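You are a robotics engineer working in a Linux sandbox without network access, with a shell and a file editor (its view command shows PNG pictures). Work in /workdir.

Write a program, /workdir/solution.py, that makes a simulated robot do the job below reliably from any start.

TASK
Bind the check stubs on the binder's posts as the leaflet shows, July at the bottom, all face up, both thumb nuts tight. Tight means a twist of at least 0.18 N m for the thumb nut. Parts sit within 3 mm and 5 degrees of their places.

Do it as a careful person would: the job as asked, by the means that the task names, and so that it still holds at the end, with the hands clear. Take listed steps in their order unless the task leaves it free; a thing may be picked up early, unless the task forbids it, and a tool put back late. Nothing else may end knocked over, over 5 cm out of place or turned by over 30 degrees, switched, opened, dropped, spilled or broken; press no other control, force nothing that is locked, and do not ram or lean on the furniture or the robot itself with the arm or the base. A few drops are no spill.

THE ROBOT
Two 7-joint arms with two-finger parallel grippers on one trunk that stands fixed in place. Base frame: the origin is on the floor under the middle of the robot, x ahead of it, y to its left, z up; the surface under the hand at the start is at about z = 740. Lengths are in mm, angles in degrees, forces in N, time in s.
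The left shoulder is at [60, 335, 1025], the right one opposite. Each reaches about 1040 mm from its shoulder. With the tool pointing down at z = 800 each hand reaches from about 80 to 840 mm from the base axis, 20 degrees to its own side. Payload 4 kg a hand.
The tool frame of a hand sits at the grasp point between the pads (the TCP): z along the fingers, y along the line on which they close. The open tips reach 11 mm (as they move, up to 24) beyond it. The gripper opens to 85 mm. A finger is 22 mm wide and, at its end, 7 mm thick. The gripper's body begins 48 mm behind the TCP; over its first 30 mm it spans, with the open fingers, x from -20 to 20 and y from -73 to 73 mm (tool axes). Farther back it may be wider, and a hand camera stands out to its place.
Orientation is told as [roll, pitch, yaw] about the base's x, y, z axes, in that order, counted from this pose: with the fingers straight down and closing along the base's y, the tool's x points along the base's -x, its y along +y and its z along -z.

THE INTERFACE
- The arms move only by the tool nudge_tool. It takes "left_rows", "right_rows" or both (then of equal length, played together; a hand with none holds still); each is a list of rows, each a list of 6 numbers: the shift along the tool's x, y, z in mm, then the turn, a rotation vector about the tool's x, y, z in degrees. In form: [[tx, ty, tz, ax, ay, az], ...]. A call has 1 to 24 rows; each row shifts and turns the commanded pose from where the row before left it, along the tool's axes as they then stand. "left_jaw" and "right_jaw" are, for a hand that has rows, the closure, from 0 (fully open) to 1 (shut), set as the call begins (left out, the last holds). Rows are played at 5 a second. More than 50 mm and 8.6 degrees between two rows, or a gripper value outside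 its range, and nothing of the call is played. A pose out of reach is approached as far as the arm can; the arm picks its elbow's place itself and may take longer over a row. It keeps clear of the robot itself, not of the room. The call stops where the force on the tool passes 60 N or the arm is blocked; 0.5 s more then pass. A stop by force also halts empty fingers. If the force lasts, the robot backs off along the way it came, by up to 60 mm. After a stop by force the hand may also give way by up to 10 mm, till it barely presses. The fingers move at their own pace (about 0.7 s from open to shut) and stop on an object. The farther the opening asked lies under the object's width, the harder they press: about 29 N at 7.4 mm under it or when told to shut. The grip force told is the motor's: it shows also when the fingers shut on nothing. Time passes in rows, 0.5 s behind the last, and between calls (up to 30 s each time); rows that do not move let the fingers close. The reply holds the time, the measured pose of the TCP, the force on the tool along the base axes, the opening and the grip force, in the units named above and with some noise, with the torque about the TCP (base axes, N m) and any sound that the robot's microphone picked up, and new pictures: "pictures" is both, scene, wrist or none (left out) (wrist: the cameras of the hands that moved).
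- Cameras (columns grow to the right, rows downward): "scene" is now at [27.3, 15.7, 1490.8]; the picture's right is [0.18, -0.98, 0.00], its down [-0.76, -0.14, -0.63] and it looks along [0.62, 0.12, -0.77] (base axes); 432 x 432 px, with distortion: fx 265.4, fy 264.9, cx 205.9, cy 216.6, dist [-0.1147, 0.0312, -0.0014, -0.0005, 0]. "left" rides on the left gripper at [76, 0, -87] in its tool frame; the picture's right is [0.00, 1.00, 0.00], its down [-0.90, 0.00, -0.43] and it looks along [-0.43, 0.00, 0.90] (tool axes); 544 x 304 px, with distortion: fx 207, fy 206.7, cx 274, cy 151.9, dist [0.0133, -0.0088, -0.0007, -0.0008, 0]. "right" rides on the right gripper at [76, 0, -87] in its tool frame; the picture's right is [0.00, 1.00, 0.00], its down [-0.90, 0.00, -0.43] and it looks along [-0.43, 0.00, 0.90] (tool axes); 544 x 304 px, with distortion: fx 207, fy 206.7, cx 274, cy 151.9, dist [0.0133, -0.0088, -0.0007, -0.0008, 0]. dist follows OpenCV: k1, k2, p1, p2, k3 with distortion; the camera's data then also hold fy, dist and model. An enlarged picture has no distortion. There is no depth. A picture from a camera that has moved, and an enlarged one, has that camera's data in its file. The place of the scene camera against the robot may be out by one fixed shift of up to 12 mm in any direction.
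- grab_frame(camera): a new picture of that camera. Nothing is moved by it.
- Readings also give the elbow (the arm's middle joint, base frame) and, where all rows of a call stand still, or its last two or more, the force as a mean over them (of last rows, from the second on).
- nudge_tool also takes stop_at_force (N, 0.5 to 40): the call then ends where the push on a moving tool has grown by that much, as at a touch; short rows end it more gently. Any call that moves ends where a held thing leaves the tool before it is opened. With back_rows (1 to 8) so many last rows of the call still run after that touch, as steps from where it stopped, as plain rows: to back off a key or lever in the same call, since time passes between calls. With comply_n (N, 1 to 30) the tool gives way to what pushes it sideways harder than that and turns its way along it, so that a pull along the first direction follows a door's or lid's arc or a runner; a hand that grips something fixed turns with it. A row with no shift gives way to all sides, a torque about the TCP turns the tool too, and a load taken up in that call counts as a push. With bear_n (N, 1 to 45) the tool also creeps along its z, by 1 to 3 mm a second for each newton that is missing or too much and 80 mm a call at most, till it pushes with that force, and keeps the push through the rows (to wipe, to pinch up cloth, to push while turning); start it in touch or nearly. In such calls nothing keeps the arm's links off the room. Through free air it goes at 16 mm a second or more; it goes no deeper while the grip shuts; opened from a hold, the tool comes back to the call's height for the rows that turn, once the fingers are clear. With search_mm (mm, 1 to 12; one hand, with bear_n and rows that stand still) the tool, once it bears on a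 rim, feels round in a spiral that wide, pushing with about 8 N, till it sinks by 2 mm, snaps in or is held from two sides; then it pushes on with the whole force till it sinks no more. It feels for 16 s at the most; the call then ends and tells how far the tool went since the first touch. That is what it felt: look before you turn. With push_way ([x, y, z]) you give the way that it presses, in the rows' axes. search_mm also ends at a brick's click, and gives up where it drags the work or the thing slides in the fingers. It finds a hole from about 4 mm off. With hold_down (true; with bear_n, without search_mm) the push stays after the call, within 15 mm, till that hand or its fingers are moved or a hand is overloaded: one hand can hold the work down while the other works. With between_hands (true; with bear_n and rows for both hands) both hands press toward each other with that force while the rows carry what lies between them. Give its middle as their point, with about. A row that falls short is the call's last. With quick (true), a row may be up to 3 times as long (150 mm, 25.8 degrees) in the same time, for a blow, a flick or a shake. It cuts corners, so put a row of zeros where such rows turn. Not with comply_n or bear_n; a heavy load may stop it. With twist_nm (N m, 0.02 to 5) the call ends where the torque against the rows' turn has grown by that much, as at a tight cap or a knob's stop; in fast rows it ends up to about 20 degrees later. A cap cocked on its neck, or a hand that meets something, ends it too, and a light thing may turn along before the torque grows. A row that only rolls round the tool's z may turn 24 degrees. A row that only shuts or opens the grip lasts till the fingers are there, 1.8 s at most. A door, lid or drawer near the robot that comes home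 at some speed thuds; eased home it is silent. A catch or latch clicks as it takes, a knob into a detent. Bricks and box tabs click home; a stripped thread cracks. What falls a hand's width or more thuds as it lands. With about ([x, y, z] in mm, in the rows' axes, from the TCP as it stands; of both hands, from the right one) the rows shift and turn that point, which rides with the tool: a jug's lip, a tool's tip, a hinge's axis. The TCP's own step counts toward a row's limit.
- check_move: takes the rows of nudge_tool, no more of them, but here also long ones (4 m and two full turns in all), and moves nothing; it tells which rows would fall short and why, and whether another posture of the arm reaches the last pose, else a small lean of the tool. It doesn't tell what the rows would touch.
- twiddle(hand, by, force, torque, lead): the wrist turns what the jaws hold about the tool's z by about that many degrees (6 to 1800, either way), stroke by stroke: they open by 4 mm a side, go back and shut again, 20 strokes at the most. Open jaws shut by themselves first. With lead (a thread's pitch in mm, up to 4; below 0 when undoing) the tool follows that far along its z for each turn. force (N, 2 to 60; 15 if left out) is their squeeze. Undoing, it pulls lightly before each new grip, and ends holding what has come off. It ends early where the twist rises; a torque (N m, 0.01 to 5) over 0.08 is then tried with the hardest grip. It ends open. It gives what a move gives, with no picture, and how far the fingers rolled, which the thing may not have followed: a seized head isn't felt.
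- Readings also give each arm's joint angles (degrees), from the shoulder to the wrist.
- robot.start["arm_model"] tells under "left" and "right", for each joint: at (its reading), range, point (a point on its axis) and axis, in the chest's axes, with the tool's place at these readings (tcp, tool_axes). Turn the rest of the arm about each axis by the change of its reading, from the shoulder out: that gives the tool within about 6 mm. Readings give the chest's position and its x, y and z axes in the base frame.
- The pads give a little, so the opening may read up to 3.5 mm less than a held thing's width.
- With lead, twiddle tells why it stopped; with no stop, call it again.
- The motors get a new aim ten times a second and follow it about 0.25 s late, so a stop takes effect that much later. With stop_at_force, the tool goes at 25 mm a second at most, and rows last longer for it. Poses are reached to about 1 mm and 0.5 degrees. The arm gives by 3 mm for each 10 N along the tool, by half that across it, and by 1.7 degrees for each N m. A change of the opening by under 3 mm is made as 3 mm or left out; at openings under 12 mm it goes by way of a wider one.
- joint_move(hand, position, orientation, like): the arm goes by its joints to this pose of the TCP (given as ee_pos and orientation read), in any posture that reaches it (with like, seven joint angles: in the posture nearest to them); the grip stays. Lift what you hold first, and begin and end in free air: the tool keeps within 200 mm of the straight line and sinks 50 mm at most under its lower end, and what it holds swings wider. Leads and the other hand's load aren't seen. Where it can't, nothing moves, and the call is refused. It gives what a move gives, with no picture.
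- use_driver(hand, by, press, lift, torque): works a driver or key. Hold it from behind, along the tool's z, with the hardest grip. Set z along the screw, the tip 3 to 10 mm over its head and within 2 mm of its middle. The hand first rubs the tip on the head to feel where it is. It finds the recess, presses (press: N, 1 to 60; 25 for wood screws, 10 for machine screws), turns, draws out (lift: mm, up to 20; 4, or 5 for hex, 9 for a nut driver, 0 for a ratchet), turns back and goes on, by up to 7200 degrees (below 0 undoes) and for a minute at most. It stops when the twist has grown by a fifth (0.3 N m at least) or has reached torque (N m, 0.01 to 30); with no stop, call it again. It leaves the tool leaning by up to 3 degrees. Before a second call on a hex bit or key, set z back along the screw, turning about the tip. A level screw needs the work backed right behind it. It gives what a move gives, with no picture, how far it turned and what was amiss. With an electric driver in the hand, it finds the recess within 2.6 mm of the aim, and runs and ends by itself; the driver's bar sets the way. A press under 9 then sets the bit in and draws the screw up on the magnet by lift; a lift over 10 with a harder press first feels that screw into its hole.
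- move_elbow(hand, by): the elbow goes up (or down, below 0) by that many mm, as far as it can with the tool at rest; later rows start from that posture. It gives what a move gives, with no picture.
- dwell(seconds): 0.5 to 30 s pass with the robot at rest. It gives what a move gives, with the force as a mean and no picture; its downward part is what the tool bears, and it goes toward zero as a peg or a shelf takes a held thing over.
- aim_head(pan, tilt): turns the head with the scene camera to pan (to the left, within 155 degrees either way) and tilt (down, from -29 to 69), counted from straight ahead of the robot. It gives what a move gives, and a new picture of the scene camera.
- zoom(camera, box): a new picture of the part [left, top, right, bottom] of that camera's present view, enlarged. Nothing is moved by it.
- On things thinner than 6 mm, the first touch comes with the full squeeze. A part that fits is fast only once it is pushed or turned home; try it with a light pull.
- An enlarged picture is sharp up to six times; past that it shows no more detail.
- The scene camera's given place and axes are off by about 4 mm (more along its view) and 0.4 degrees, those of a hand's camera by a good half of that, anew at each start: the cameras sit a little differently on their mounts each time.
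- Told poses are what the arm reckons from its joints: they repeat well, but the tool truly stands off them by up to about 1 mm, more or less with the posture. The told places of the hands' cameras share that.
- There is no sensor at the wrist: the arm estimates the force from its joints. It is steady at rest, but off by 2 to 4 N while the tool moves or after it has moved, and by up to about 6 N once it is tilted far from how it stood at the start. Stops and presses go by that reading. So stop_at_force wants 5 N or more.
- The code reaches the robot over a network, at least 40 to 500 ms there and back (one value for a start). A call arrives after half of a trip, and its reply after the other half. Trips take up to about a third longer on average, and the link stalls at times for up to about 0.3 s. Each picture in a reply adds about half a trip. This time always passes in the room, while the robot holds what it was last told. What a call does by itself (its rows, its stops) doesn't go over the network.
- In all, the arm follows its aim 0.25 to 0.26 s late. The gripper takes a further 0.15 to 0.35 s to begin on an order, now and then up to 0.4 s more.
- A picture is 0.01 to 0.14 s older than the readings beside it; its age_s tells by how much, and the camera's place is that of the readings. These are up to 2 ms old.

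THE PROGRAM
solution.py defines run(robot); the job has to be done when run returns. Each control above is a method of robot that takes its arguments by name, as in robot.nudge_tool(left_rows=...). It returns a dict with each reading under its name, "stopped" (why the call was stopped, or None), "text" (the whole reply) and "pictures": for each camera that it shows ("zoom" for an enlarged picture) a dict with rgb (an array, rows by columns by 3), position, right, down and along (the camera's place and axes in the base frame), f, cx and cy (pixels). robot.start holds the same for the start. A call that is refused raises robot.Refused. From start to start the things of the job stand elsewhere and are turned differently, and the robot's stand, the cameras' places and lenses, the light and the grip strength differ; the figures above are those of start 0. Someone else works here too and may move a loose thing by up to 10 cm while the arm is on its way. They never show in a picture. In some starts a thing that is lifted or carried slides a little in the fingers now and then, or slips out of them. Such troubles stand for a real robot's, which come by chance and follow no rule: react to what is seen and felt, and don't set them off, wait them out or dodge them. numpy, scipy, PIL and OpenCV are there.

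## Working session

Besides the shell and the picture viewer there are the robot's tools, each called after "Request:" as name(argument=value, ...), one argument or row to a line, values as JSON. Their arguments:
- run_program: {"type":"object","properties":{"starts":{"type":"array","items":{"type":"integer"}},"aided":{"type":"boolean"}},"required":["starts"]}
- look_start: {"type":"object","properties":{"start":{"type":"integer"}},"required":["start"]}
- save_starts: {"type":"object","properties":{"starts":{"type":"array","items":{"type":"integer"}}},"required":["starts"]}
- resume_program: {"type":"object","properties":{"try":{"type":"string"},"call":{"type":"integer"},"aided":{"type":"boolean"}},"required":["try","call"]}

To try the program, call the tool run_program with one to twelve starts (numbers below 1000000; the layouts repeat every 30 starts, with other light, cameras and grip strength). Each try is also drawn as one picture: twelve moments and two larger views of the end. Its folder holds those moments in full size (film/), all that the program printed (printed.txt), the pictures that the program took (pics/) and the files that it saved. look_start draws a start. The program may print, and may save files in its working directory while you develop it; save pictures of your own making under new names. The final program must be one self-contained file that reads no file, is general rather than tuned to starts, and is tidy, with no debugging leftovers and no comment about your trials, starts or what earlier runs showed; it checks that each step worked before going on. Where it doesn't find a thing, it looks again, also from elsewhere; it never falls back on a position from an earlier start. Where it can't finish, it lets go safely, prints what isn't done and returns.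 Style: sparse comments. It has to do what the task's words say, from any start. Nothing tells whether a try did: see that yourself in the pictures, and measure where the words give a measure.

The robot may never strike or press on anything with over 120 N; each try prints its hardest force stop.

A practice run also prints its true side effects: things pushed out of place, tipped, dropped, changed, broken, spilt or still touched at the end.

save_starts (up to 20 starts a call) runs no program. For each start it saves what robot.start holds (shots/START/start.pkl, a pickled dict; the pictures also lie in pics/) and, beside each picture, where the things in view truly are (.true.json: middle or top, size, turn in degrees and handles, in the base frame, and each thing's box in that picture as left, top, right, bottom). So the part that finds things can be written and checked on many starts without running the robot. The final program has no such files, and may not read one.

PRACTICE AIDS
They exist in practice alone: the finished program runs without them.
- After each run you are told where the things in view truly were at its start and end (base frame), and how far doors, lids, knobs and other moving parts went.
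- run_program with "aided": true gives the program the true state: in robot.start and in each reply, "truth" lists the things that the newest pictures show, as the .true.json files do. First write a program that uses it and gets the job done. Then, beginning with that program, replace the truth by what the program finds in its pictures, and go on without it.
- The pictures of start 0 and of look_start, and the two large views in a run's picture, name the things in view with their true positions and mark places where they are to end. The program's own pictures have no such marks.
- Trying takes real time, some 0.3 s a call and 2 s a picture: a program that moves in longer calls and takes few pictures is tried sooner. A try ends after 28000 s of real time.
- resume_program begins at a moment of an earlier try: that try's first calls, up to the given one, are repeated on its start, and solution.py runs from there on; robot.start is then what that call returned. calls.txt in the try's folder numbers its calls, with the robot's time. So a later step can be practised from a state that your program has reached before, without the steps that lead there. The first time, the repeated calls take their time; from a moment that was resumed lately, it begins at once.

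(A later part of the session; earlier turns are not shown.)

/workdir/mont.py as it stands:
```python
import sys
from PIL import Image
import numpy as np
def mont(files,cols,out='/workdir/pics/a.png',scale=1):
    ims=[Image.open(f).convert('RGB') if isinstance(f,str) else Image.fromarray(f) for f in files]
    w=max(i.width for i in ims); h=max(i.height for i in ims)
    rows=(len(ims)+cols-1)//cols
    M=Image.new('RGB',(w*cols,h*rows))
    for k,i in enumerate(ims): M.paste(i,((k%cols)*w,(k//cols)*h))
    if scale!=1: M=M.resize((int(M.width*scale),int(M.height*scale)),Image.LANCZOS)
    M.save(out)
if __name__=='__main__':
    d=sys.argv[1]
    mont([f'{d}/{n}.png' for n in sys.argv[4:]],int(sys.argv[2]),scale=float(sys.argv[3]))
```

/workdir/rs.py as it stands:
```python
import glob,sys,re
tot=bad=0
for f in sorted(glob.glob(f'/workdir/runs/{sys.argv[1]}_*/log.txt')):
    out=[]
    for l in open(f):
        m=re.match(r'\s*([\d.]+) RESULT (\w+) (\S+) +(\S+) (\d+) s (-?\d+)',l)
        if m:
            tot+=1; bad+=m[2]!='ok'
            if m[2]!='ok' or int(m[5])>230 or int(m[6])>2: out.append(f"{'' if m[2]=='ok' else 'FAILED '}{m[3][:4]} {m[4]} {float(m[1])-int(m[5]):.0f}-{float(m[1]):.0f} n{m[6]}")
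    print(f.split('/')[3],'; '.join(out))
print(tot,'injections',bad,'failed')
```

Request:
run_program(
  starts=[5,8,13,17,23,27,11,20],
  aided=true,
)

```text
start 5: the program ran to its end; ended at 4957 s after 2949 calls; force stops 0; side effects: stub nov was dropped, not set down; stub sep was dropped, not set down; picture: runs/040_start5/film.png
truly, at the start (base frame, mm): binder back middle [523.0, 31.0, 790.0], turned -21.0 degrees; july stub bundle middle [464.0, -334.0, 757.0], turned -89.0 degrees; august stub bundle middle [378.0, 350.0, 757.0], turned -90.0 degrees; september stub bundle middle [376.0, -178.0, 757.0], turned -93.0 degrees; third quarter divider middle [470.0, 190.0, 753.0], turned -87.0 degrees; october stub bundle middle [470.0, 350.0, 757.0], turned -89.0 degrees; november stub bundle middle [372.0, -332.0, 757.0], turned -92.0 degrees; december stub bundle middle [378.0, 196.0, 757.0], turned -93.0 degrees; fourth quarter divider middle [468.0, -186.0, 753.0], turned -89.0 degrees; binder cover middle [562.0, 350.0, 754.0], turned -90.0 degrees; post washer middle [546.0, 196.0, 747.0], turned 90.0 degrees; post washer middle [653.0, 250.0, 743.0], turned 40.0 degrees; thumb nut middle [579.0, -175.0, 751.0], turned -57.0 degrees; thumb nut middle [578.0, -359.0, 751.0], turned -125.0 degrees; right stub tray middle [466.0, -260.0, 746.0], turned -91.0 degrees; left stub tray middle [470.0, 270.0, 746.0], turned -90.0 degrees
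truly, at the end (base frame, mm): binder back middle [528.0, 33.0, 790.0], turned -16.0 degrees; july stub bundle middle [528.0, 34.0, 753.0], turned -16.0 degrees; august stub bundle middle [529.0, 34.0, 764.0], turned -16.0 degrees; september stub bundle middle [528.0, 33.0, 775.0], turned -16.0 degrees; october stub bundle middle [528.0, 33.0, 788.0], turned -16.0 degrees; november stub bundle middle [400.0, 13.0, 745.0], turned -23.0 degrees; december stub bundle middle [528.0, 33.0, 799.0], turned -16.0 degrees; fourth quarter divider middle [534.0, 32.0, 806.0], turned -15.0 degrees; binder cover middle [528.0, 33.0, 809.0], turned -16.0 degrees; post washer middle [571.0, 38.0, 814.0], turned 20.0 degrees; post washer middle [494.0, 60.0, 814.0], turned 29.0 degrees; thumb nut middle [579.0, -175.0, 751.0], turned -57.0 degrees; thumb nut middle [578.0, -359.0, 751.0], turned -125.0 degrees; left stub tray middle [470.0, 271.0, 746.0], turned -90.0 degrees; right stub tray middle [466.0, -260.0, 746.0], turned -91.0 degrees
GAVE UP washer too many tries

start 8: the program ran to its end; ended at 2477 s after 1482 calls; force stops 0; side effects: stub aug was dropped, not set down; stub sep was dropped, not set down; stub dec was dropped, not set down; stub oct was dropped, not set down; stub nov was dropped, not set down; stub jul was dropped, not set down; picture: runs/040_start8/film.png
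truly, at the start (base frame, mm): binder back middle [522.0, -64.0, 790.0], turned -81.0 degrees; july stub bundle middle [498.0, -409.0, 757.0], turned -90.0 degrees; august stub bundle middle [418.0, 286.0, 757.0], turned -92.0 degrees; september stub bundle middle [411.0, -252.0, 757.0], turned -94.0 degrees; third quarter divider middle [504.0, 122.0, 753.0], turned -89.0 degrees; october stub bundle middle [510.0, 282.0, 757.0], turned -91.0 degrees; november stub bundle middle [406.0, -406.0, 757.0], turned -93.0 degrees; december stub bundle middle [412.0, 132.0, 757.0], turned -95.0 degrees; fourth quarter divider middle [503.0, -261.0, 753.0], turned -90.0 degrees; binder cover middle [602.0, 279.0, 754.0], turned -92.0 degrees; post washer middle [741.0, 210.0, 743.0], turned 85.0 degrees; post washer middle [699.0, 228.0, 743.0], turned -65.0 degrees; thumb nut middle [601.0, -214.0, 751.0], turned -36.0 degrees; thumb nut middle [555.0, -416.0, 751.0], turned 88.0 degrees; right stub tray middle [500.0, -335.0, 746.0], turned -92.0 degrees; left stub tray middle [507.0, 202.0, 746.0], turned -92.0 degrees
truly, at the end (base frame, mm): binder back middle [524.0, -65.0, 790.0], turned -79.0 degrees; july stub bundle middle [523.0, -65.0, 753.0], turned -80.0 degrees; august stub bundle middle [523.0, -65.0, 764.0], turned -79.0 degrees; september stub bundle middle [524.0, -64.0, 775.0], turned -78.0 degrees; third quarter divider middle [525.0, -70.0, 782.0], turned -79.0 degrees; october stub bundle middle [524.0, -64.0, 788.0], turned -79.0 degrees; november stub bundle middle [524.0, -64.0, 799.0], turned -80.0 degrees; december stub bundle middle [524.0, -64.0, 810.0], turned -80.0 degrees; fourth quarter divider middle [525.0, -70.0, 817.0], turned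 -79.0 degrees; binder cover middle [523.0, -65.0, 820.0], turned -80.0 degrees; post washer middle [547.0, -101.0, 825.0], turned -113.0 degrees; thumb nut middle [532.0, -22.0, 840.0], turned -16.0 degrees; thumb nut middle [547.0, -101.0, 840.0], turned -127.0 degrees; right stub tray middle [500.0, -335.0, 746.0], turned -92.0 degrees; left stub tray middle [507.0, 202.0, 746.0], turned -92.0 degrees

start 13: the program ran to its end; ended at 2856 s after 1795 calls; force stops 0; side effects: stub aug was dropped, not set down; stub oct was dropped, not set down; stub dec was dropped, not set down; stub sep was dropped, not set down; stub jul was dropped, not set down; picture: runs/040_start13/film.png
truly, at the start (base frame, mm): binder back middle [449.0, -85.0, 790.0], turned -78.0 degrees; july stub bundle middle [471.0, -451.0, 757.0], turned -86.0 degrees; august stub bundle middle [378.0, 250.0, 757.0], turned -90.0 degrees; september stub bundle middle [373.0, -300.0, 757.0], turned -90.0 degrees; third quarter divider middle [470.0, 90.0, 753.0], turned -87.0 degrees; october stub bundle middle [470.0, 250.0, 757.0], turned -89.0 degrees; november stub bundle middle [379.0, -454.0, 757.0], turned -89.0 degrees; december stub bundle middle [378.0, 96.0, 757.0], turned -93.0 degrees; fourth quarter divider middle [466.0, -303.0, 753.0], turned -86.0 degrees; binder cover middle [562.0, 250.0, 754.0], turned -90.0 degrees; post washer middle [605.0, 204.0, 747.0], turned 59.0 degrees; post washer middle [631.0, 115.0, 743.0], turned 55.0 degrees; thumb nut middle [592.0, -345.0, 751.0], turned -140.0 degrees; thumb nut middle [540.0, -485.0, 751.0], turned -75.0 degrees; right stub tray middle [468.0, -377.0, 746.0], turned -88.0 degrees; left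 stub tray middle [470.0, 170.0, 746.0], turned -90.0 degrees
truly, at the end (base frame, mm): binder back middle [450.0, -86.0, 790.0], turned -78.0 degrees; july stub bundle middle [450.0, -85.0, 753.0], turned -77.0 degrees; august stub bundle middle [450.0, -86.0, 764.0], turned -78.0 degrees; september stub bundle middle [450.0, -86.0, 775.0], turned -77.0 degrees; third quarter divider middle [451.0, -91.0, 782.0], turned -77.0 degrees; october stub bundle middle [451.0, -85.0, 788.0], turned -77.0 degrees; november stub bundle middle [451.0, -86.0, 799.0], turned -78.0 degrees; december stub bundle middle [450.0, -86.0, 810.0], turned -77.0 degrees; fourth quarter divider middle [452.0, -92.0, 817.0], turned -77.0 degrees; binder cover middle [450.0, -86.0, 820.0], turned -77.0 degrees; post washer middle [475.0, -121.0, 825.0], turned 98.0 degrees; thumb nut middle [457.0, -43.0, 840.0], turned -93.0 degrees; thumb nut middle [475.0, -121.0, 840.0], turned -33.0 degrees; right stub tray middle [470.0, -386.0, 746.0], turned -89.0 degrees; left stub tray middle [470.0, 171.0, 746.0], turned -90.0 degrees

start 17: the program ran to its end; ended at 2831 s after 1652 calls; force stops 0; side effects: stub oct was dropped, not set down; stub sep was dropped, not set down; stub dec was dropped, not set down; stub nov was dropped, not set down; stub jul was dropped, not set down; picture: runs/040_start17/film.png
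truly, at the start (base frame, mm): binder back middle [502.0, 54.0, 790.0], turned 46.0 degrees; july stub bundle middle [500.0, -296.0, 757.0], turned -93.0 degrees; august stub bundle middle [428.0, 400.0, 757.0], turned -90.0 degrees; september stub bundle middle [422.0, -134.0, 757.0], turned -97.0 degrees; third quarter divider middle [520.0, 240.0, 753.0], turned -87.0 degrees; october stub bundle middle [520.0, 400.0, 757.0], turned -89.0 degrees; november stub bundle middle [408.0, -287.0, 757.0], turned -96.0 degrees; december stub bundle middle [428.0, 246.0, 757.0], turned -93.0 degrees; fourth quarter divider middle [513.0, -148.0, 753.0], turned -93.0 degrees; binder cover middle [612.0, 400.0, 754.0], turned -90.0 degrees; post washer middle [636.0, 237.0, 747.0], turned 31.0 degrees; post washer middle [691.0, 265.0, 743.0], turned 55.0 degrees; thumb nut middle [644.0, -140.0, 751.0], turned 44.0 degrees; thumb nut middle [580.0, -206.0, 751.0], turned 21.0 degrees; right stub tray middle [506.0, -222.0, 746.0], turned -95.0 degrees; left stub tray middle [520.0, 320.0, 746.0], turned -90.0 degrees
truly, at the end (base frame, mm): binder back middle [502.0, 54.0, 790.0], turned 46.0 degrees; july stub bundle middle [502.0, 54.0, 753.0], turned 46.0 degrees; august stub bundle middle [502.0, 54.0, 764.0], turned 46.0 degrees; september stub bundle middle [502.0, 54.0, 775.0], turned 46.0 degrees; third quarter divider middle [507.0, 58.0, 782.0], turned 47.0 degrees; october stub bundle middle [503.0, 54.0, 788.0], turned 47.0 degrees; november stub bundle middle [503.0, 54.0, 799.0], turned 47.0 degrees; december stub bundle middle [503.0, 54.0, 810.0], turned 47.0 degrees; fourth quarter divider middle [507.0, 58.0, 817.0], turned 47.0 degrees; binder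 cover middle [502.0, 54.0, 820.0], turned 46.0 degrees; post washer middle [519.0, 94.0, 825.0], turned 40.0 degrees; post washer middle [463.0, 36.0, 825.0], turned 22.0 degrees; thumb nut middle [463.0, 36.0, 840.0], turned 78.0 degrees; thumb nut middle [518.0, 94.0, 840.0], turned -20.0 degrees; left stub tray middle [520.0, 320.0, 746.0], turned -90.0 degrees; right stub tray middle [506.0, -222.0, 746.0], turned -95.0 degrees

start 23: the program ran to its end; ended at 3837 s after 2251 calls; force stops 0; side effects: stub nov was dropped, not set down; stub dec was dropped, not set down; stub aug was dropped, not set down; stub sep was dropped, not set down; stub jul was dropped, not set down; stub oct was dropped, not set down; picture: runs/040_start23/film.png
truly, at the start (base frame, mm): binder back middle [528.0, -51.0, 790.0], turned -3.0 degrees; july stub bundle middle [520.0, -394.0, 757.0], turned -88.0 degrees; august stub bundle middle [415.0, 285.0, 757.0], turned -90.0 degrees; september stub bundle middle [428.0, -240.0, 757.0], turned -92.0 degrees; third quarter divider middle [507.0, 126.0, 753.0], turned -87.0 degrees; october stub bundle middle [507.0, 286.0, 757.0], turned -89.0 degrees; november stub bundle middle [428.0, -394.0, 757.0], turned -91.0 degrees; december stub bundle middle [415.0, 131.0, 757.0], turned -93.0 degrees; fourth quarter divider middle [520.0, -246.0, 753.0], turned -88.0 degrees; binder cover middle [599.0, 286.0, 754.0], turned -90.0 degrees; post washer middle [741.0, 255.0, 743.0], turned -26.0 degrees; post washer middle [635.0, 117.0, 747.0], turned -18.0 degrees; thumb nut middle [731.0, -295.0, 747.0], turned 161.0 degrees; thumb nut middle [603.0, -314.0, 751.0], turned -166.0 degrees; right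 stub tray middle [520.0, -320.0, 746.0], turned -90.0 degrees; left stub tray middle [507.0, 206.0, 746.0], turned -90.0 degrees
truly, at the end (base frame, mm): binder back middle [529.0, -51.0, 790.0], turned -3.0 degrees; july stub bundle middle [528.0, -51.0, 753.0], turned -3.0 degrees; august stub bundle middle [529.0, -51.0, 764.0], turned -3.0 degrees; september stub bundle middle [529.0, -50.0, 775.0], turned -3.0 degrees; third quarter divider middle [534.0, -51.0, 782.0], turned -3.0 degrees; october stub bundle middle [529.0, -50.0, 788.0], turned -3.0 degrees; november stub bundle middle [529.0, -51.0, 799.0], turned -3.0 degrees; december stub bundle middle [529.0, -51.0, 810.0], turned -3.0 degrees; fourth quarter divider middle [536.0, -51.0, 817.0], turned -2.0 degrees; binder cover middle [530.0, -51.0, 820.0], turned -3.0 degrees; post washer middle [490.0, -33.0, 825.0], turned -58.0 degrees; post washer middle [569.0, -37.0, 825.0], turned 76.0 degrees; thumb nut middle [490.0, -33.0, 840.0], turned -162.0 degrees; thumb nut middle [570.0, -37.0, 840.0], turned -58.0 degrees; right stub tray middle [520.0, -319.0, 746.0], turned -90.0 degrees; left stub tray middle [506.0, 205.0, 746.0], turned -89.0 degrees

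start 27: the program ran to its end; ended at 4106 s after 1956 calls; force stops 3, the hardest at 60 N; side effects: stub jul was dropped, not set down; stub dec was dropped, not set down; stub oct was dropped, not set down; stub nov was dropped, not set down; stub sep was dropped, not set down; picture: runs/040_start27/film.png
truly, at the start (base frame, mm): binder back middle [493.0, 54.0, 790.0], turned 147.0 degrees; july stub bundle middle [477.0, -295.0, 757.0], turned -82.0 degrees; august stub bundle middle [381.0, 385.0, 757.0], turned -87.0 degrees; september stub bundle middle [369.0, -152.0, 757.0], turned -86.0 degrees; third quarter divider middle [481.0, 229.0, 753.0], turned -84.0 degrees; october stub bundle middle [473.0, 389.0, 757.0], turned -86.0 degrees; november stub bundle middle [386.0, -305.0, 757.0], turned -85.0 degrees; december stub bundle middle [388.0, 231.0, 757.0], turned -90.0 degrees; fourth quarter divider middle [461.0, -148.0, 753.0], turned -82.0 degrees; binder cover middle [565.0, 393.0, 754.0], turned -87.0 degrees; post washer middle [600.0, 310.0, 747.0], turned 174.0 degrees; post washer middle [615.0, 259.0, 747.0], turned 165.0 degrees; thumb nut middle [559.0, -167.0, 751.0], turned -73.0 degrees; thumb nut middle [579.0, -230.0, 751.0], turned 123.0 degrees; right stub tray middle [469.0, -221.0, 746.0], turned -84.0 degrees; binder leaflet middle [784.0, 99.0, 873.0], turned -96.0 degrees
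truly, at the end (base frame, mm): binder back middle [530.0, 50.0, 790.0], turned 163.0 degrees; july stub bundle middle [531.0, 51.0, 753.0], turned 163.0 degrees; august stub bundle middle [531.0, 50.0, 764.0], turned 164.0 degrees; september stub bundle middle [531.0, 51.0, 775.0], turned 164.0 degrees; third quarter divider middle [526.0, 52.0, 782.0], turned 163.0 degrees; october stub bundle middle [531.0, 51.0, 788.0], turned 164.0 degrees; november stub bundle middle [531.0, 50.0, 799.0], turned 164.0 degrees; december stub bundle middle [530.0, 50.0, 810.0], turned 163.0 degrees; fourth quarter divider middle [525.0, 53.0, 817.0], turned 163.0 degrees; binder cover middle [531.0, 50.0, 820.0], turned 163.0 degrees; post washer middle [564.0, 24.0, 825.0], turned 147.0 degrees; post washer middle [487.0, 47.0, 825.0], turned 89.0 degrees; thumb nut middle [564.0, 24.0, 840.0], turned -54.0 degrees; thumb nut middle [488.0, 46.0, 840.0], turned -168.0 degrees; left stub tray middle [477.0, 309.0, 746.0], turned -87.0 degrees; right stub tray middle [477.0, -236.0, 746.0], turned -88.0 degrees

start 11: the program ran to its end; ended at 3256 s after 1958 calls; force stops 0; side effects: stub dec was dropped, not set down; stub sep was dropped, not set down; stub nov was dropped, not set down; stub oct was dropped, not set down; stub jul was dropped, not set down; picture: runs/040_start11/film.png
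truly, at the start (base frame, mm): binder back middle [549.0, 59.0, 790.0], turned -96.0 degrees; july stub bundle middle [566.0, -326.0, 757.0], turned -93.0 degrees; august stub bundle middle [470.0, 387.0, 757.0], turned -89.0 degrees; september stub bundle middle [489.0, -164.0, 757.0], turned -97.0 degrees; third quarter divider middle [564.0, 228.0, 753.0], turned -86.0 degrees; october stub bundle middle [562.0, 388.0, 757.0], turned -88.0 degrees; november stub bundle middle [475.0, -318.0, 757.0], turned -96.0 degrees; december stub bundle middle [472.0, 233.0, 757.0], turned -92.0 degrees; fourth quarter divider middle [581.0, -179.0, 753.0], turned -93.0 degrees; binder cover middle [654.0, 389.0, 754.0], turned -89.0 degrees; post washer middle [691.0, 243.0, 747.0], turned 95.0 degrees; post washer middle [780.0, 324.0, 743.0], turned -145.0 degrees; thumb nut middle [714.0, -166.0, 751.0], turned -50.0 degrees; thumb nut middle [643.0, -244.0, 751.0], turned -124.0 degrees; right stub tray middle [574.0, -253.0, 746.0], turned -95.0 degrees; left stub tray middle [563.0, 308.0, 746.0], turned -89.0 degrees
truly, at the end (base frame, mm): binder back middle [550.0, 59.0, 790.0], turned -95.0 degrees; july stub bundle middle [550.0, 59.0, 753.0], turned -96.0 degrees; august stub bundle middle [550.0, 60.0, 764.0], turned -95.0 degrees; september stub bundle middle [550.0, 60.0, 775.0], turned -95.0 degrees; third quarter divider middle [550.0, 54.0, 782.0], turned -96.0 degrees; october stub bundle middle [550.0, 60.0, 788.0], turned -95.0 degrees; november stub bundle middle [550.0, 59.0, 799.0], turned -95.0 degrees; december stub bundle middle [550.0, 59.0, 810.0], turned -96.0 degrees; fourth quarter divider middle [549.0, 54.0, 817.0], turned -96.0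 degrees; binder cover middle [550.0, 60.0, 820.0], turned -95.0 degrees; post washer middle [562.0, 18.0, 825.0], turned 50.0 degrees; post washer middle [569.0, 98.0, 825.0], turned -175.0 degrees; thumb nut middle [569.0, 97.0, 840.0], turned -11.0 degrees; thumb nut middle [644.0, -126.0, 756.0], turned -48.0 degrees; left stub tray middle [563.0, 308.0, 746.0], turned -89.0 degrees; right stub tray middle [574.0, -253.0, 746.0], turned -95.0 degrees
GAVE UP thumb nut the thumb nut is not to be seen

start 20: the program ran to its end; ended at 2866 s after 1769 calls; force stops 0; side effects: stub oct was dropped, not set down; stub aug was dropped, not set down; stub nov was dropped, not set down; stub dec was dropped, not set down; stub sep was dropped, not set down; picture: runs/040_start20/film.png
truly, at the start (base frame, mm): binder back middle [524.0, 24.0, 790.0], turned -7.0 degrees; july stub bundle middle [524.0, -314.0, 757.0], turned -85.0 degrees; august stub bundle middle [445.0, 421.0, 757.0], turned -97.0 degrees; september stub bundle middle [425.0, -164.0, 757.0], turned -89.0 degrees; third quarter divider middle [517.0, 251.0, 753.0], turned -94.0 degrees; october stub bundle middle [537.0, 410.0, 757.0], turned -96.0 degrees; november stub bundle middle [432.0, -318.0, 757.0], turned -88.0 degrees; december stub bundle middle [426.0, 268.0, 757.0], turned -100.0 degrees; fourth quarter divider middle [518.0, -166.0, 753.0], turned -85.0 degrees; binder cover middle [628.0, 398.0, 754.0], turned -97.0 degrees; post washer middle [631.0, 310.0, 747.0], turned -111.0 degrees; post washer middle [650.0, 249.0, 747.0], turned 160.0 degrees; thumb nut middle [611.0, -124.0, 751.0], turned 142.0 degrees; thumb nut middle [612.0, -228.0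, 751.0], turned 108.0 degrees; right stub tray middle [521.0, -240.0, 746.0], turned -87.0 degrees; left stub tray middle [527.0, 330.0, 746.0], turned -97.0 degrees
truly, at the end (base frame, mm): binder back middle [524.0, 24.0, 790.0], turned -7.0 degrees; july stub bundle middle [523.0, 24.0, 753.0], turned -7.0 degrees; september stub bundle middle [525.0, 23.0, 775.0], turned -6.0 degrees; third quarter divider middle [531.0, 22.0, 782.0], turned -7.0 degrees; october stub bundle middle [524.0, 23.0, 788.0], turned -7.0 degrees; november stub bundle middle [525.0, 23.0, 799.0], turned -7.0 degrees; december stub bundle middle [524.0, 24.0, 810.0], turned -7.0 degrees; fourth quarter divider middle [531.0, 23.0, 817.0], turned -6.0 degrees; binder cover middle [524.0, 23.0, 820.0], turned -7.0 degrees; post washer middle [487.0, 44.0, 825.0], turned -143.0 degrees; post washer middle [566.0, 34.0, 825.0], turned -100.0 degrees; thumb nut middle [486.0, 44.0, 840.0], turned 162.0 degrees; thumb nut middle [566.0, 34.0, 840.0], turned -73.0 degrees; left stub tray middle [527.0, 330.0, 746.0], turned -97.0 degrees; right stub tray middle [521.0, -240.0, 746.0], turned -87.0 degrees
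```

```bash
cd /workdir; python3 rs.py 040; grep -n "INJECT Nov" -A 60 runs/040_start5/log.txt | cut -c1-200 | head -120
```

```text
040_start11 thir near 669-1358 n17; FAILED thum none 2926-3252 n2
040_start13 Sept near 384-784 n4; Nove late 1368-1618 n1
040_start17 thir late 492-724 n2; wash late 2430-2578 n3
040_start20 Dece way 1098-1283 n3; four near 1515-2052 n11
040_start23 Augu late 473-759 n6; Octo way 1193-1408 n3; Nove near 1500-1915 n7; Dece late 2021-2496 n12; cove near 3001-3426 n10
040_start27 Sept near 514-796 n4; thir near 827-1602 n11; thir near 1602-1937 n2; Octo near 2067-2429 n4
040_start5 Nove near 1102-1290 n3; Dece near 1321-1924 n3; four late 2132-2526 n3; cove near 2625-3240 n5; FAILED wash way 3444-4950 n25
040_start8 four near 1541-1866 n2
150 injections 2 failed
316:1001.1 INJECT November stubs way 
317-1010.0 PRINT Trying again: injected 
318-1010.0 TROUBLE   TRUE [524.0 -53.0 745.0 -21.0 0]
319-1020.6 seated [0.06 0.47 1.42 0.00 0.00 0.11] 0.51 [138.9 71.2 34.4] 1.99 0.24 v137
320-1022.7 tip [492.7 59.6 840.0 -21.0 0.00] 0.89 v138
321-1022.7 tip [567.2 30.7 840.0 -21.0 0.00] 1.00 v139
322-1025.2 seated [0.37 1.05 1.55 0.00 0.00 0.15] 0.66 [132.5 67.9 32.5] 1.99 0.24 v140
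323-1029.5 survey [0 0 0 2 0 1 1 2 1] v141
324-   0.0 locate 1.85 [523.8 -51.6 751.5 -20.9 0.50] 1.00 
325-1044.4 colour [58.8 106.2 176.6] 0.15 0.15 
326-1044.4 far November stubs [523.8 -51.6 751.5 -20.9 0.50] v142
327-1044.4 colour [58.8 106.2 176.6] 0.15 0.15 
328-   0.0 locate 1.84 [523.8 -51.6 751.0 -20.9 0.41] 1.00 
329-1047.1 near [523.8 -51.6 751.0 -20.9 0.41] v143
330-1049.8 drag [523.8 -51.6 751.0 -20.9 0.00] [-75.0 0.00 0.00] 1.19 [520.6 -50.4 775.4 -143.3 0.00] 0.00 True v144
331-1066.0 slid -0.69 [446.4 -50.0 774.8 -143.1 0.22] [4.60 -0.40 5.90] - 
332-1066.0 PRINT Trying again: there was no room to take the November stubs 
333-1066.0 TROUBLE   TRUE [454.0 -52.0 745.0 -21.0 0]
334-1076.1 seated [0.50 0.71 0.23 0.00 0.00 0.95] 0.44 [129.4 67.2 31.4] 1.99 0.24 v145
335-1078.2 tip [492.5 59.5 840.0 -21.2 0.00] 0.87 v146
336-1078.2 tip [567.0 30.6 840.0 -21.2 0.00] 0.99 v147
337-   0.0 locate 1.85 [453.4 -51.3 751.7 -20.8 0.44] 1.00 
338-1088.1 colour [59.8 108.9 186.3] 0.19 0.19 
339-1088.1 far November stubs [453.4 -51.3 751.7 -20.8 0.44] v148
340-1088.1 colour [59.8 108.9 186.3] 0.19 0.19 
341-   0.0 locate 1.84 [453.3 -51.2 751.2 -20.8 0.26] 1.00 
342-1091.1 near [453.3 -51.2 751.2 -20.8 0.26] v149
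343-1096.9 down -1.43 [0.50 -0.30 1.50] - 
344-1100.6 shut 54.0 28.9 [0.70 -0.60 0.60] 
345-1102.2 RESULT ok Novemb way 101 s 1 troubles 
346:1102.2 INJECT November stubs near 
347-1108.2 PRINT Trying again: injected 
348-1108.2 TROUBLE   TRUE [536.0 -46.0 745.0 -22.0 0]
349-1118.6 seated [0.68 0.25 1.19 0.00 0.00 0.37] 0.29 [136.1 70.8 34.4] 1.97 0.23 v150
350-1120.7 tip [492.7 59.6 840.0 -21.2 0.00] 0.87 v151
351-1120.7 tip [567.2 30.6 840.0 -21.2 0.00] 1.00 v152
352-   0.0 locate 1.86 [535.6 -44.9 751.2 -21.7 0.83] 1.00 
353-1130.8 colour [73.1 127.8 206.5] 0.15 0.15 
354-1130.8 far November stubs [535.6 -44.9 751.2 -21.7 0.83] v153
355-1130.8 colour [73.1 127.8 206.5] 0.15 0.15 
356-   0.0 locate 1.83 [535.6 -44.8 751.0 -21.7 0.51] 1.00 
357-1133.8 near [535.6 -44.8 751.0 -21.7 0.51] v154
358-1136.8 drag [535.6 -44.8 751.0 -21.7 0.00] [-39.4 -6.95 0.00] 1.72 [532.4 -43.5 775.4 -143.3 0.00] 0.00 True v155
359-1151.2 slid -0.72 [493.7 -50.0 774.7 -143.5 0.10] [2.20 0.30 6.00] - 
360-1151.2 PRINT Trying again: there was no room to take the November stubs 
361-1151.2 TROUBLE   TRUE [501.0 -51.0 745.0 -22.0 0]
362-1161.5 seated [0.55 1.22 1.39 0.00 0.00 0.16] 0.68 [130.5 64.7 31.6] 1.99 0.26 v156
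363-1163.6 tip [492.5 59.7 840.0 -21.3 0.00] 0.89 v157
364-1163.6 tip [567.1 30.8 840.0 -21.3 0.00] 0.99 v158
365-   0.0 locate 1.85 [500.9 -50.6 751.8 -22.4 0.73] 1.00 
366-1173.5 colour [51.3 96.1 164.7] 0.18 0.18 
367-1173.5 far November stubs [500.9 -50.6 751.8 -22.4 0.73] v159
368-1173.5 colour [51.3 96.1 164.7] 0.18 0.18 
369-   0.0 locate 1.84 [500.7 -50.6 751.2 -22.4 0.26] 1.00 
370-1176.4 near [500.7 -50.6 751.2 -22.4 0.26] v160
371-1179.3 drag [500.7 -50.6 751.2 -22.4 0.00] [-92.5 38.1 0.00] 0.70 [572.3 -80.1 769.6 67.6 0.00] 10.0 True v161
372-1198.2 slid -2.34 [471.1 -37.8 767.5 67.7 0.10] [1.20 -0.40 -0.50] - 
373-1198.2 PRINT Trying again: there was no room to take the November stubs 
374-1198.2 TROUBLE   TRUE [402.0 -11.0 745.0 -22.0 0]
375-1212.3 seated [0.65 1.19 0.28 0.00 0.00 0.20] 0.64 [123.4 63.4 31.4] 1.95 0.22 v162
376-1214.4 tip [492.6 59.2 840.0 -21.2 0.00] 0.90 v163
377-1214.4 tip [567.0 30.3 840.0 -21.2 0.00] 1.00 v164
378-   0.0 locate 1.83 [402.3 -9.83 751.7 -21.7 0.77] 1.00 
379-1224.5 colour [58.9 105.9 179.2] 0.17 0.17 
380-1224.5 far November stubs [402.3 -9.83 751.7 -21.7 0.77] v165
381-1224.5 colour [58.9 105.9 179.2] 0.17 0.17 
382-   0.0 locate 1.83 [402.1 -9.90 751.1 -21.6 0.25] 1.00 
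383-1227.4 near [402.1 -9.90 751.1 -21.6 0.25] v166
384-1233.2 down -1.87 [0.20 -1.70 0.60] - 
385-1236.6 shut 54.0 28.5 [-0.20 -1.00 0.30] 
386-1238.2 missed [402.1 -9.95 783.6 158.3 0.07] 245.3 [-0.00 -0.00 0.00 0.00 -0.00 0.00]  | right joints allow a turn about the tool's z of: [170.0, -290.0] | stopped in row 4 (right hand): the held 
387-1238.2 PRINT Trying again: the November stubs slipped out 
388-1238.2 TROUBLE   TRUE [402.0 -10.0 745.0 -22.0 0]
389-1249.2 seated [0.62 1.10 2.31 0.00 0.00 0.17] 0.69 [137.2 67.8 33.4] 2.00 0.26 v167
390-1251.3 tip [492.6 59.3 840.0 -21.2 0.00] 0.85 v168
391-1251.3 tip [567.1 30.5 840.0 -21.2 0.00] 1.00 v169
392-   0.0 locate 1.86 [402.0 -9.55 751.1 -21.9 0.40] 1.00 
393-1261.0 colour [63.3 110.3 186.3] 0.17 0.17 
394-1261.0 far November stubs [402.0 -9.55 751.1 -21.9 0.40] v170
395-1261.0 colour [63.3 110.3 186.3] 0.17 0.17 
396-   0.0 locate 1.84 [402.0 -9.49 751.0 -21.9 0.36] 1.00 
397-1263.8 near [402.0 -9.49 751.0 -21.9 0.36] v171
398-1269.7 down -1.96 [-0.20 0.20 1.20] - 
399-1273.2 shut 54.0 29.4 [-0.20 0.20 -0.50] 
400-1277.0 tip [491.0 61.1 840.0 -21.1 0.00] 0.89 v172
401-1277.0 tip [565.5 32.4 840.0 -21.1 0.00] 0.77 v173
402-1277.0 held [0.19 0.39 -0.08 -0.00 0.25 -0.01] [0.85] v174
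403-1280.3 held [0.13 0.24 -0.07 0.00 0.20 -0.09] [0.89] v175
404-1280.3 miss 0.52 
405-1283.0 held [-0.13 -0.22 0.18 -0.00 0.13 0.04] [0.89] v176
406-1283.0 enter 0.22 5.79 [0.31 -0.27 -5.79 -0.00 0.00 -0.01] [0.50 -0.40 0.00] 
```

```bash
cd /workdir && sed -n 406,470p runs/040_start5/log.txt | cut -c1-230; cat m.py
```

```text
1283.0 enter 0.22 5.79 [0.31 -0.27 -5.79 -0.00 0.00 -0.01] [0.50 -0.40 0.00] 
1286.1 low 1.61 [0.50 -0.70 0.50] 54.0 - 
1290.2 seated [0.35 0.06 0.47 0.00 0.00 0.07] 0.99 [35.1 64.3 119.2] 0.23 1.90 v177
1290.2 RESULT ok Novemb near 188 s 3 troubles 
1295.1 missed [380.0 -440.0 1080.0 -90.0 0.00] 71.8 [0.60 -3.50 -0.30 0.20 0.10 0.40]  | right joints allow a turn about the tool's z of: [280.0, -60.0]
   0.0 locate 1.86 [379.5 195.7 762.8 -93.1 0.25] 1.00 
1302.0 colour [111.1 83.5 176.0] 0.18 0.18 
1302.0 far December stubs [379.5 195.7 762.8 -93.1 0.25] v178
1302.0 colour [111.1 83.5 176.0] 0.18 0.18 
   0.0 locate 1.82 [379.5 195.5 762.3 -93.2 0.10] 1.00 
1309.8 near [379.5 195.5 762.3 -93.2 0.10] v179
1315.7 down -0.84 [0.80 -0.90 0.70] - 
1319.3 shut 54.0 29.1 [-0.30 -0.60 0.40] 
1320.9 INJECT December stubs near 
1330.6 PRINT Trying again: injected 
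1330.6 TROUBLE   TRUE [474.0 45.0 828.0 -27.0 45]
1334.8 seated [0.16 0.72 0.49 0.00 0.00 0.15] 0.45 [42.5 58.3 95.0] 0.61 0.50 v180
1336.9 tip [498.9 61.4 840.0 -21.1 0.00] 0.47 v181
1336.9 tip [567.3 30.6 840.0 -21.1 0.00] 1.00 v182
   0.0 binder - 0.30 v183
   0.0 binder [496.0 55.7 840.0 -28.0 0.00] 0.45 v184
1356.0 tip [463.6 72.7 840.0 -28.0 0.00] 0.39 v185
   0.0 binder - 0.30 v186
   0.0 binder - 0.30 v187
   0.0 binder - 0.30 v188
   0.0 binder - 0.30 v189
   0.0 binder [531.1 49.8 840.0 -27.0 0.00] 0.49 v190
1389.3 tip [498.5 61.1 840.0 -27.0 0.00] 0.50 v191
1389.3 tip [567.2 30.6 840.0 -27.0 0.00] 1.00 v192
   0.0 binder - 0.30 v193
   0.0 binder - 0.30 v194
   0.0 binder - 0.30 v195
   0.0 binder - 0.30 v196
   0.0 binder - 0.30 v197
1421.0 survey [0 0 0 2 0 2 1 2 1] v198
   0.0 locate 1.78 [473.7 39.9 832.0 -27.3 42.7] 0.73 
1435.5 colour [165.0 125.0 229.4] 0.14 0.14 
1435.5 far December stubs [473.7 39.9 832.0 -27.3 42.7] v199
1435.5 colour [165.0 125.0 229.4] 0.14 0.14 
   0.0 locate 1.65 [473.8 40.0 831.7 -27.3 43.7] 0.72 
1438.5 near [473.8 40.0 831.7 -27.3 43.7] v200
1441.1 drag [473.8 40.0 831.7 -27.3 43.7] [6.91 13.3 0.00] 2.65 [457.9 9.33 831.5 62.6 0.00] 10.0 True v201
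1454.0 slid -2.40 [469.2 32.2 829.0 62.5 0.14] [-0.10 -1.80 -0.40] - 
1454.0 PRINT Trying again: there was no room to take the December stubs 
1454.0 TROUBLE   TRUE [480.0 55.0 832.0 -29.0 74]
1461.2 seated [0.01 0.74 0.28 0.00 0.00 0.16] 0.53 [41.9 72.3 100.2] 0.75 0.43 v202
1463.2 tip [498.4 60.8 840.0 -21.1 0.00] 0.56 v203
1463.2 tip [566.9 30.5 840.0 -21.1 0.00] 1.00 v204
   0.0 binder - 0.30 v205
   0.0 binder [522.4 46.8 840.0 -23.0 0.00] 0.34 v206
1482.0 tip [488.7 67.1 840.0 -23.0 0.00] 0.41 v207
   0.0 binder [530.9 44.9 840.0 -21.5 0.00] 0.52 v208
1489.7 tip [499.5 60.7 840.0 -21.5 0.00] 0.55 v209
1489.7 tip [567.2 30.5 840.0 -21.5 0.00] 1.00 v210
   0.0 binder - 0.30 v211
   0.0 binder - 0.30 v212
   0.0 binder - 0.30 v213
   0.0 binder [530.0 45.6 840.0 -21.5 0.00] 0.38 v214
1518.2 tip [498.8 61.1 840.0 -21.5 0.00] 0.56 v215
1518.2 tip [567.1 30.7 840.0 -21.5 0.00] 1.00 v216
   0.0 binder - 0.30 v217
   0.0 binder - 0.30 v218
   0.0 binder - 0.30 v219
   0.0 binder [528.8 46.1 840.0 -21.5 0.00] 0.43 v220
1553.0 tip [498.9 60.9 840.0 -21.5 0.00] 0.41 v221
import sys,glob
from mont import mont
d=glob.glob(f'/workdir/runs/{sys.argv[1]}')[0]
fs=[glob.glob(f'{d}/v{int(n):03d}_*.jpg')[0] if n.isdigit() else f'{d}/{n}' for n in sys.argv[4:]]
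mont(fs,int(sys.argv[2]),scale=float(sys.argv[3]))
```

```bash
cd /workdir && sed -n 470,700p runs/040_start5/log.txt | grep -v "binder - \|locate\| tip " | cut -c1-200 | head -90; python3 m.py 040_start5 3 0.8 177 180 199 202 
```

```text
1561.8 far December stubs - v223
1571.9 survey [0 0 0 2 0 2 1 2 1] v224
1586.0 far December stubs - v225
1595.5 survey [0 0 0 2 0 2 0 1 1] v226
1605.5 survey [0 0 0 2 0 2 0 1 1] v227
1618.4 survey [0 0 0 2 0 2 0 1 1] v228
1631.3 survey [0 0 0 2 0 2 0 1 0] v229
1644.2 survey [0 0 0 2 0 2 2 1 0] v230
1658.3 colour [69.4 48.7 121.9] 0.28 0.28 
1658.3 far December stubs [478.0 49.0 833.1 -28.4 74.5] v231
1658.3 colour [69.4 48.7 121.9] 0.28 0.28 
1661.0 near [478.1 49.0 833.2 -28.5 74.3] v232
1663.7 drag [478.1 49.0 833.2 -28.5 74.3] [87.4 -48.6 0.00] 2.71 [410.3 86.7 877.4 -119.1 0.00] 10.0 True v233
1678.0 slid -1.75 [506.2 33.1 875.2 -119.2 0.14] [0.50 -1.20 0.20] - 
1678.0 PRINT Trying again: there was no room to take the December stubs 
1678.0 TROUBLE   TRUE [499.0 33.0 828.0 -22.0 44]
1684.6 seated [0.16 0.57 0.56 0.00 0.00 0.32] 0.43 [49.5 37.6 90.7] 0.28 0.82 v234
   0.0 binder [521.6 44.3 840.0 -24.0 0.00] 0.49 v237
   0.0 binder [532.8 54.5 840.0 -21.0 0.00] 0.37 v243
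   0.0 binder [494.4 48.9 840.0 156.0 0.00] 0.34 v250
1782.0 colour [70.6 48.3 119.4] 0.26 0.26 
1782.0 far December stubs [497.2 29.6 820.0 -20.9 40.9] v252
1782.0 colour [70.6 48.3 119.4] 0.26 0.26 
1786.1 near [499.2 28.3 830.9 -22.6 44.1] v253
1789.6 drag [499.2 28.3 830.9 -22.6 44.1] [5.71 13.9 0.00] 2.87 [486.1 -3.54 830.6 -22.4 0.00] 10.0 True v254
1805.5 slid -1.30 [495.2 18.6 830.5 -22.2 0.10] [-0.10 -4.50 2.10] - 
1805.5 PRINT Trying again: there was no room to take the December stubs 
1805.5 TROUBLE   TRUE [504.0 45.0 832.0 -21.0 63]
1814.6 seated [0.33 1.18 1.49 0.00 0.00 0.35] 0.51 [45.8 34.4 82.3] 0.27 0.84 v255
   0.0 binder [509.1 17.6 840.0 158.5 0.00] 0.38 v258
   0.0 binder [531.3 46.1 840.0 -21.5 0.00] 0.34 v260
1904.9 colour [62.4 49.3 117.5] 0.29 0.29 
1904.9 far December stubs [524.6 30.5 804.2 -21.4 0.54] v271
1904.9 colour [62.4 49.3 117.5] 0.29 0.29 
1907.9 near [524.6 30.5 804.8 -21.5 1.45] v272
1918.9 down -1.92 [-0.30 -0.60 -0.10] - 
1922.6 shut 54.0 28.8 [0.20 -0.30 -0.50] 
1924.1 RESULT ok Decemb near 603 s 3 troubles 
1924.1 INJECT December stubs late 
1929.4 PRINT Trying again: injected 
1929.4 TROUBLE   TRUE [441.0 -38.0 753.0 -23.0 17]
1933.8 seated [0.46 0.18 0.54 0.00 0.00 0.22] 0.32 [103.9 63.9 32.4] 1.42 1.81 v273
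1938.4 seated [0.17 0.09 0.59 0.00 0.00 0.05] 0.45 [114.6 69.0 34.2] 1.45 1.84 v276
1941.3 far December stubs - v277
1949.5 far December stubs - v278
1959.2 survey [0 0 0 2 0 2 1 2 1] v279
1973.3 colour [110.0 81.7 176.4] 0.20 0.20 
1973.3 far December stubs [440.1 -38.2 760.0 -23.1 13.1] v280
1973.3 colour [110.0 81.7 176.4] 0.20 0.20 
1981.2 near [440.3 -38.2 758.4 -22.9 11.0] v281
1987.3 down 2.08 [1.10 -2.30 1.70] stopped in row 11 (right hand): the force on the tool changed by as much as was asked; the 
1990.8 shut 54.3 32.3 [1.50 -1.50 0.00] 
1994.7 held [-0.82 1.70 -1.08 0.00 0.05 0.01] [0.79 0.79] v284
1998.6 held [0.02 0.04 -0.47 -0.00 0.03 0.07] [0.80 0.80] v285
1998.6 miss 0.64 
2001.8 held [0.37 0.09 0.38 0.00 0.00 0.01] [0.82] v286
2001.8 enter 0.38 5.34 [0.16 0.46 -5.34 0.00 0.00 0.12] [-0.60 -1.10 0.90] 
2004.5 low 0.56 [0.50 -0.80 -0.50] 54.0 - 
2008.5 seated [0.39 0.98 1.62 0.00 0.00 0.12] 0.64 [72.9 52.0 124.3] 0.24 0.82 v287
2017.5 press -0.72 [-0.20 -1.00 1.50] 
2021.6 seated [0.90 0.93 1.52 0.00 0.00 0.07] 0.66 [75.1 52.9 124.7] 0.23 0.83 v290
2021.6 RESULT ok Decemb late 97 s 0 troubles 
2026.3 colour [170.1 176.2 180.8] 0.12 0.12 
2026.3 far fourth quarter divider [466.8 -178.8 754.8 -89.4 0.35] v291
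2026.3 colour [170.1 176.2 180.8] 0.12 0.12 
2029.2 near [466.9 -178.7 754.3 -89.4 0.67] v292
2034.9 down -1.42 [-0.40 -0.80 0.70] - 
2038.4 shut 54.0 18.4 [-0.30 -0.50 -0.60] 
2039.9 INJECT fourth quarter divider late 
2048.5 PRINT Trying again: injected 
2048.5 TROUBLE   TRUE [519.0 -84.0 752.0 -21.0 0]
2058.4 seated [0.59 0.03 1.45 0.00 0.00 1.26] 0.36 [57.8 45.9 92.9] 0.73 0.28 v293
2063.0 seated [1.04 0.26 2.04 0.00 0.00 0.31] 0.43 [63.6 49.2 101.7] 0.74 0.24 v296
2067.7 colour [119.8 70.6 74.8] 0.74 0.08 
2067.7 far fourth quarter divider [562.6 351.4 761.3 -90.5 2.06] v297
2067.7 colour [123.7 72.0 77.3] 0.74 0.07 
2075.7 survey [0 0 0 2 0 2 0 2 1] v298
2091.4 colour [186.1 193.1 197.4] 0.09 0.09 
2091.4 far fourth quarter divider [514.0 -81.0 754.1 -21.2 0.50] v299
2091.4 colour [186.1 193.1 197.4] 0.09 0.09 
2094.4 near [513.8 -81.1 753.5 -21.2 0.53] v300
2100.2 down -1.67 [0.00 -1.50 0.80] - 
2103.7 shut 54.0 18.9 [-1.20 -1.40 -0.20] 
2115.3 set down [460.9 -178.7 754.0 90.6 0.00] [461.0 -148.2 769.2 -89.0 0.10] [-0.60 -1.10 0.80] 
2117.6 colour [162.6 169.6 173.8] 0.13 0.13 
2117.6 far fourth quarter divider [461.2 -177.6 754.7 91.5 0.36] v301
2117.6 colour [162.6 169.6 173.8] 0.13 0.13 
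2120.6 near [461.2 -177.6 754.1 91.5 0.18] v302
2126.3 down -1.48 [-1.40 -0.60 0.70] - 
2130.0 shut 54.0 18.4 [-0.60 -0.70 -1.20] 
```

View /workdir/pics/a.png

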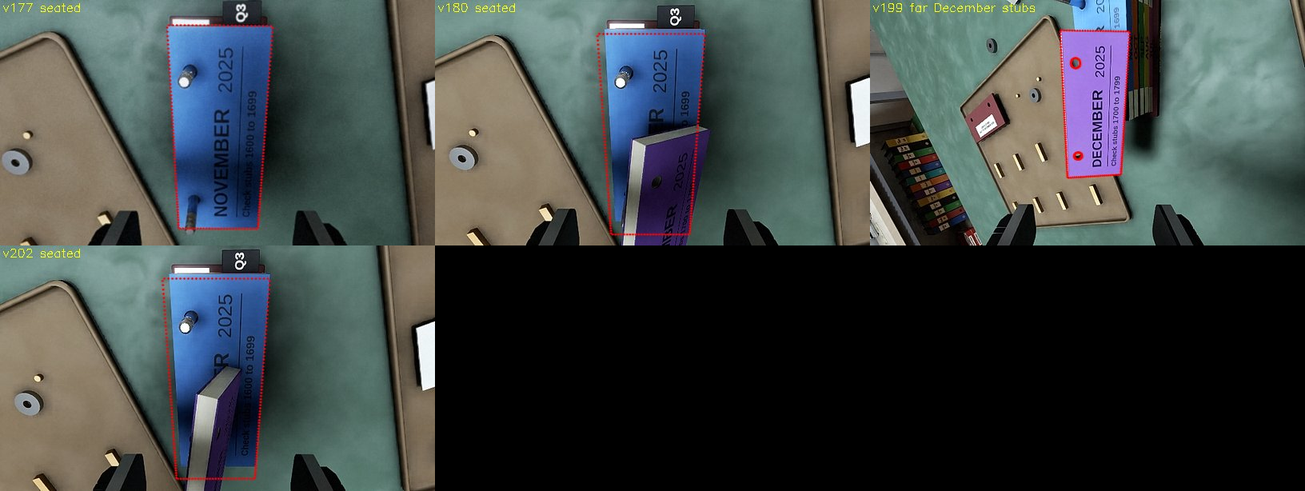

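```bash
cd /workdir && python3 m.py 040_start5 3 0.8 255 271 272 273 287 290
```

```text
(no output)
```

View /workdir/pics/a.png

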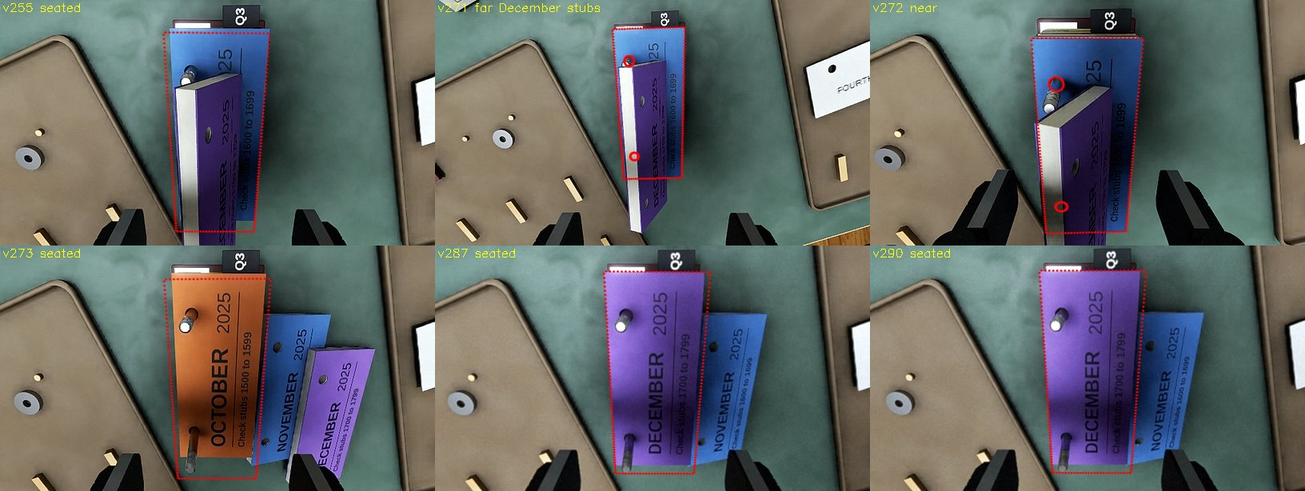

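```bash
cd /workdir && python3 sh.py 040_start11 2700 3300; grep -n "" runs/040_start11/log.txt | tail -150 | grep -v "looks\|locate\| tip " | cut -c1-220 | head -90
```

```text
n392[600 126 747 0 0] RUB393[13 -8] short-0.3 T[569 97 825 -175 0]
2729 n397[602 124 745 0 1] down4.2 shut0.0 T[607 116 743 82 0]
2753 n401[607 117 747 0 0] down-1.0 shut20.8 INJECT washer late T[536 32 825 65 0]
2786 S404 n406[535 33 827 -96 1] down0.5 shut19.5 low RESULT ok washer late 62 s 0 troubles n413[642 -244 759 0 2] down-3.8 shut25.6 INJECT thumb nut way T[644 -126 756 -48 90]
2873 n418[713 -167 759 1 1] down-3.6 shut25.6 low RESULT ok thumb  way 57 s 0 troubles S424 f425- n427[] S428 n430[] S431 S432 n434[] S435 n437[] S438 f439- f440- n442[] "thumb nut is not to be seen" T[569 97 840 -11 0]
3077 S446 f447- f448- S449 n451[] f452- f453- S454 S455 f456- S457 n459[] S460 f461- f462- n464[] "thumb nut is not to be seen" T[569 97 840 -11 0]
3245 RESULT FAILED thumb  none 326 s 2 troubles "Stopped: thumb nut is not to be seen" "Not done: putting on thumb nut" "Not done: tightening a thumb nut" "Not done: tightening a thumb nut"
1555:3138.6 far thumb nut - v452
1570:3147.6 far thumb nut - v453
1571:3156.2 rings [[[595.6 140.0 758.0] 0] [[692.3 475.1 758.0] 0] [[739.1 401.6 758.0] 0] [[561.0 141.4 758.0] 0]] 
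1572:3156.2 rings [] 
1573:3156.2 survey [0 0 0 4 0 0 1 1 1 0 0 0 0] v454
1574:3167.4 rings [[[806.0 2.98 758.0] 0] [[828.3 -235.9 758.0] 0] [[750.3 129.7 758.0] 0] [[537.2 67.6 827.5] 0]] 
1575:3167.4 rings [[[641.0 -119.9 758.0] 0]] 
1576:3167.4 survey [0 0 0 4 0 0 1 1 1 0 0 0 0] v455
1591:3179.7 far thumb nut - v456
1592:3188.2 rings [[[401.4 -143.8 758.0] 0] [[771.9 -134.4 758.0] 0]] 
1593:3188.2 rings [[[645.0 -124.0 756.0] 0.49] [[647.5 -130.6 758.0] 0]] 
1594:3188.2 survey [0 0 0 4 0 0 1 1 1 0 0 0 0] v457
1609:3193.1 far thumb nut [648.9 -121.8 756.7 -49.3 88.9] v458
1624:3197.3 near - v459
1625:3209.1 rings [[[853.1 354.4 758.0] 0] [[399.7 -151.6 758.0] 0] [[771.1 38.9 758.0] 0] [[606.2 59.7 758.0] 0]] 
1626:3209.1 rings [[[570.5 114.0 835.5] 0.76] [[579.0 228.0 756.0] 0.62] [[643.0 -126.0 756.0] 0.46] [[644.4 -123.1 758.0] 0]] 
1627:3209.1 survey [0 0 0 4 0 0 1 1 1 0 0 2 2] v460
1648:3221.2 far thumb nut - v461
1663:3225.5 far thumb nut - v462
1678:3234.5 far thumb nut [648.5 -121.9 755.6 -49.2 89.1] v463
1693:3239.0 near - v464
1694:3244.6 PRINT Trying again: the thumb nut is not to be seen 
1695:3244.6 TROUBLE   TRUE [569.0 97.0 840.0 -11.0 0] [644.0 -126.0 756.0 -48.0 90]
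1696:3248.8 seated [0.57 0.13 0.00 0.00 0.00 0.00] 0.27 [118.1 146.7 133.9] 1.44 0.68 v465
1697:3251.6 sight [549.4 59.5 821.5 -95.5 0.00] 0.73 0.91 v466
1698:3251.6 RESULT FAILED thumb  none 326 s 2 troubles 
1699:3251.6 GAVEUP   TRUE [569.0 97.0 840.0 -11.0 0] [644.0 -126.0 756.0 -48.0 90]
1700:3251.6 PRINT Stopped: the thumb nut is not to be seen 
1701:3251.6 PRINT Not done: putting on the thumb nut 
1702:3251.6 PRINT Not done: tightening a thumb nut 
1703:3251.6 PRINT Not done: tightening a thumb nut 
```

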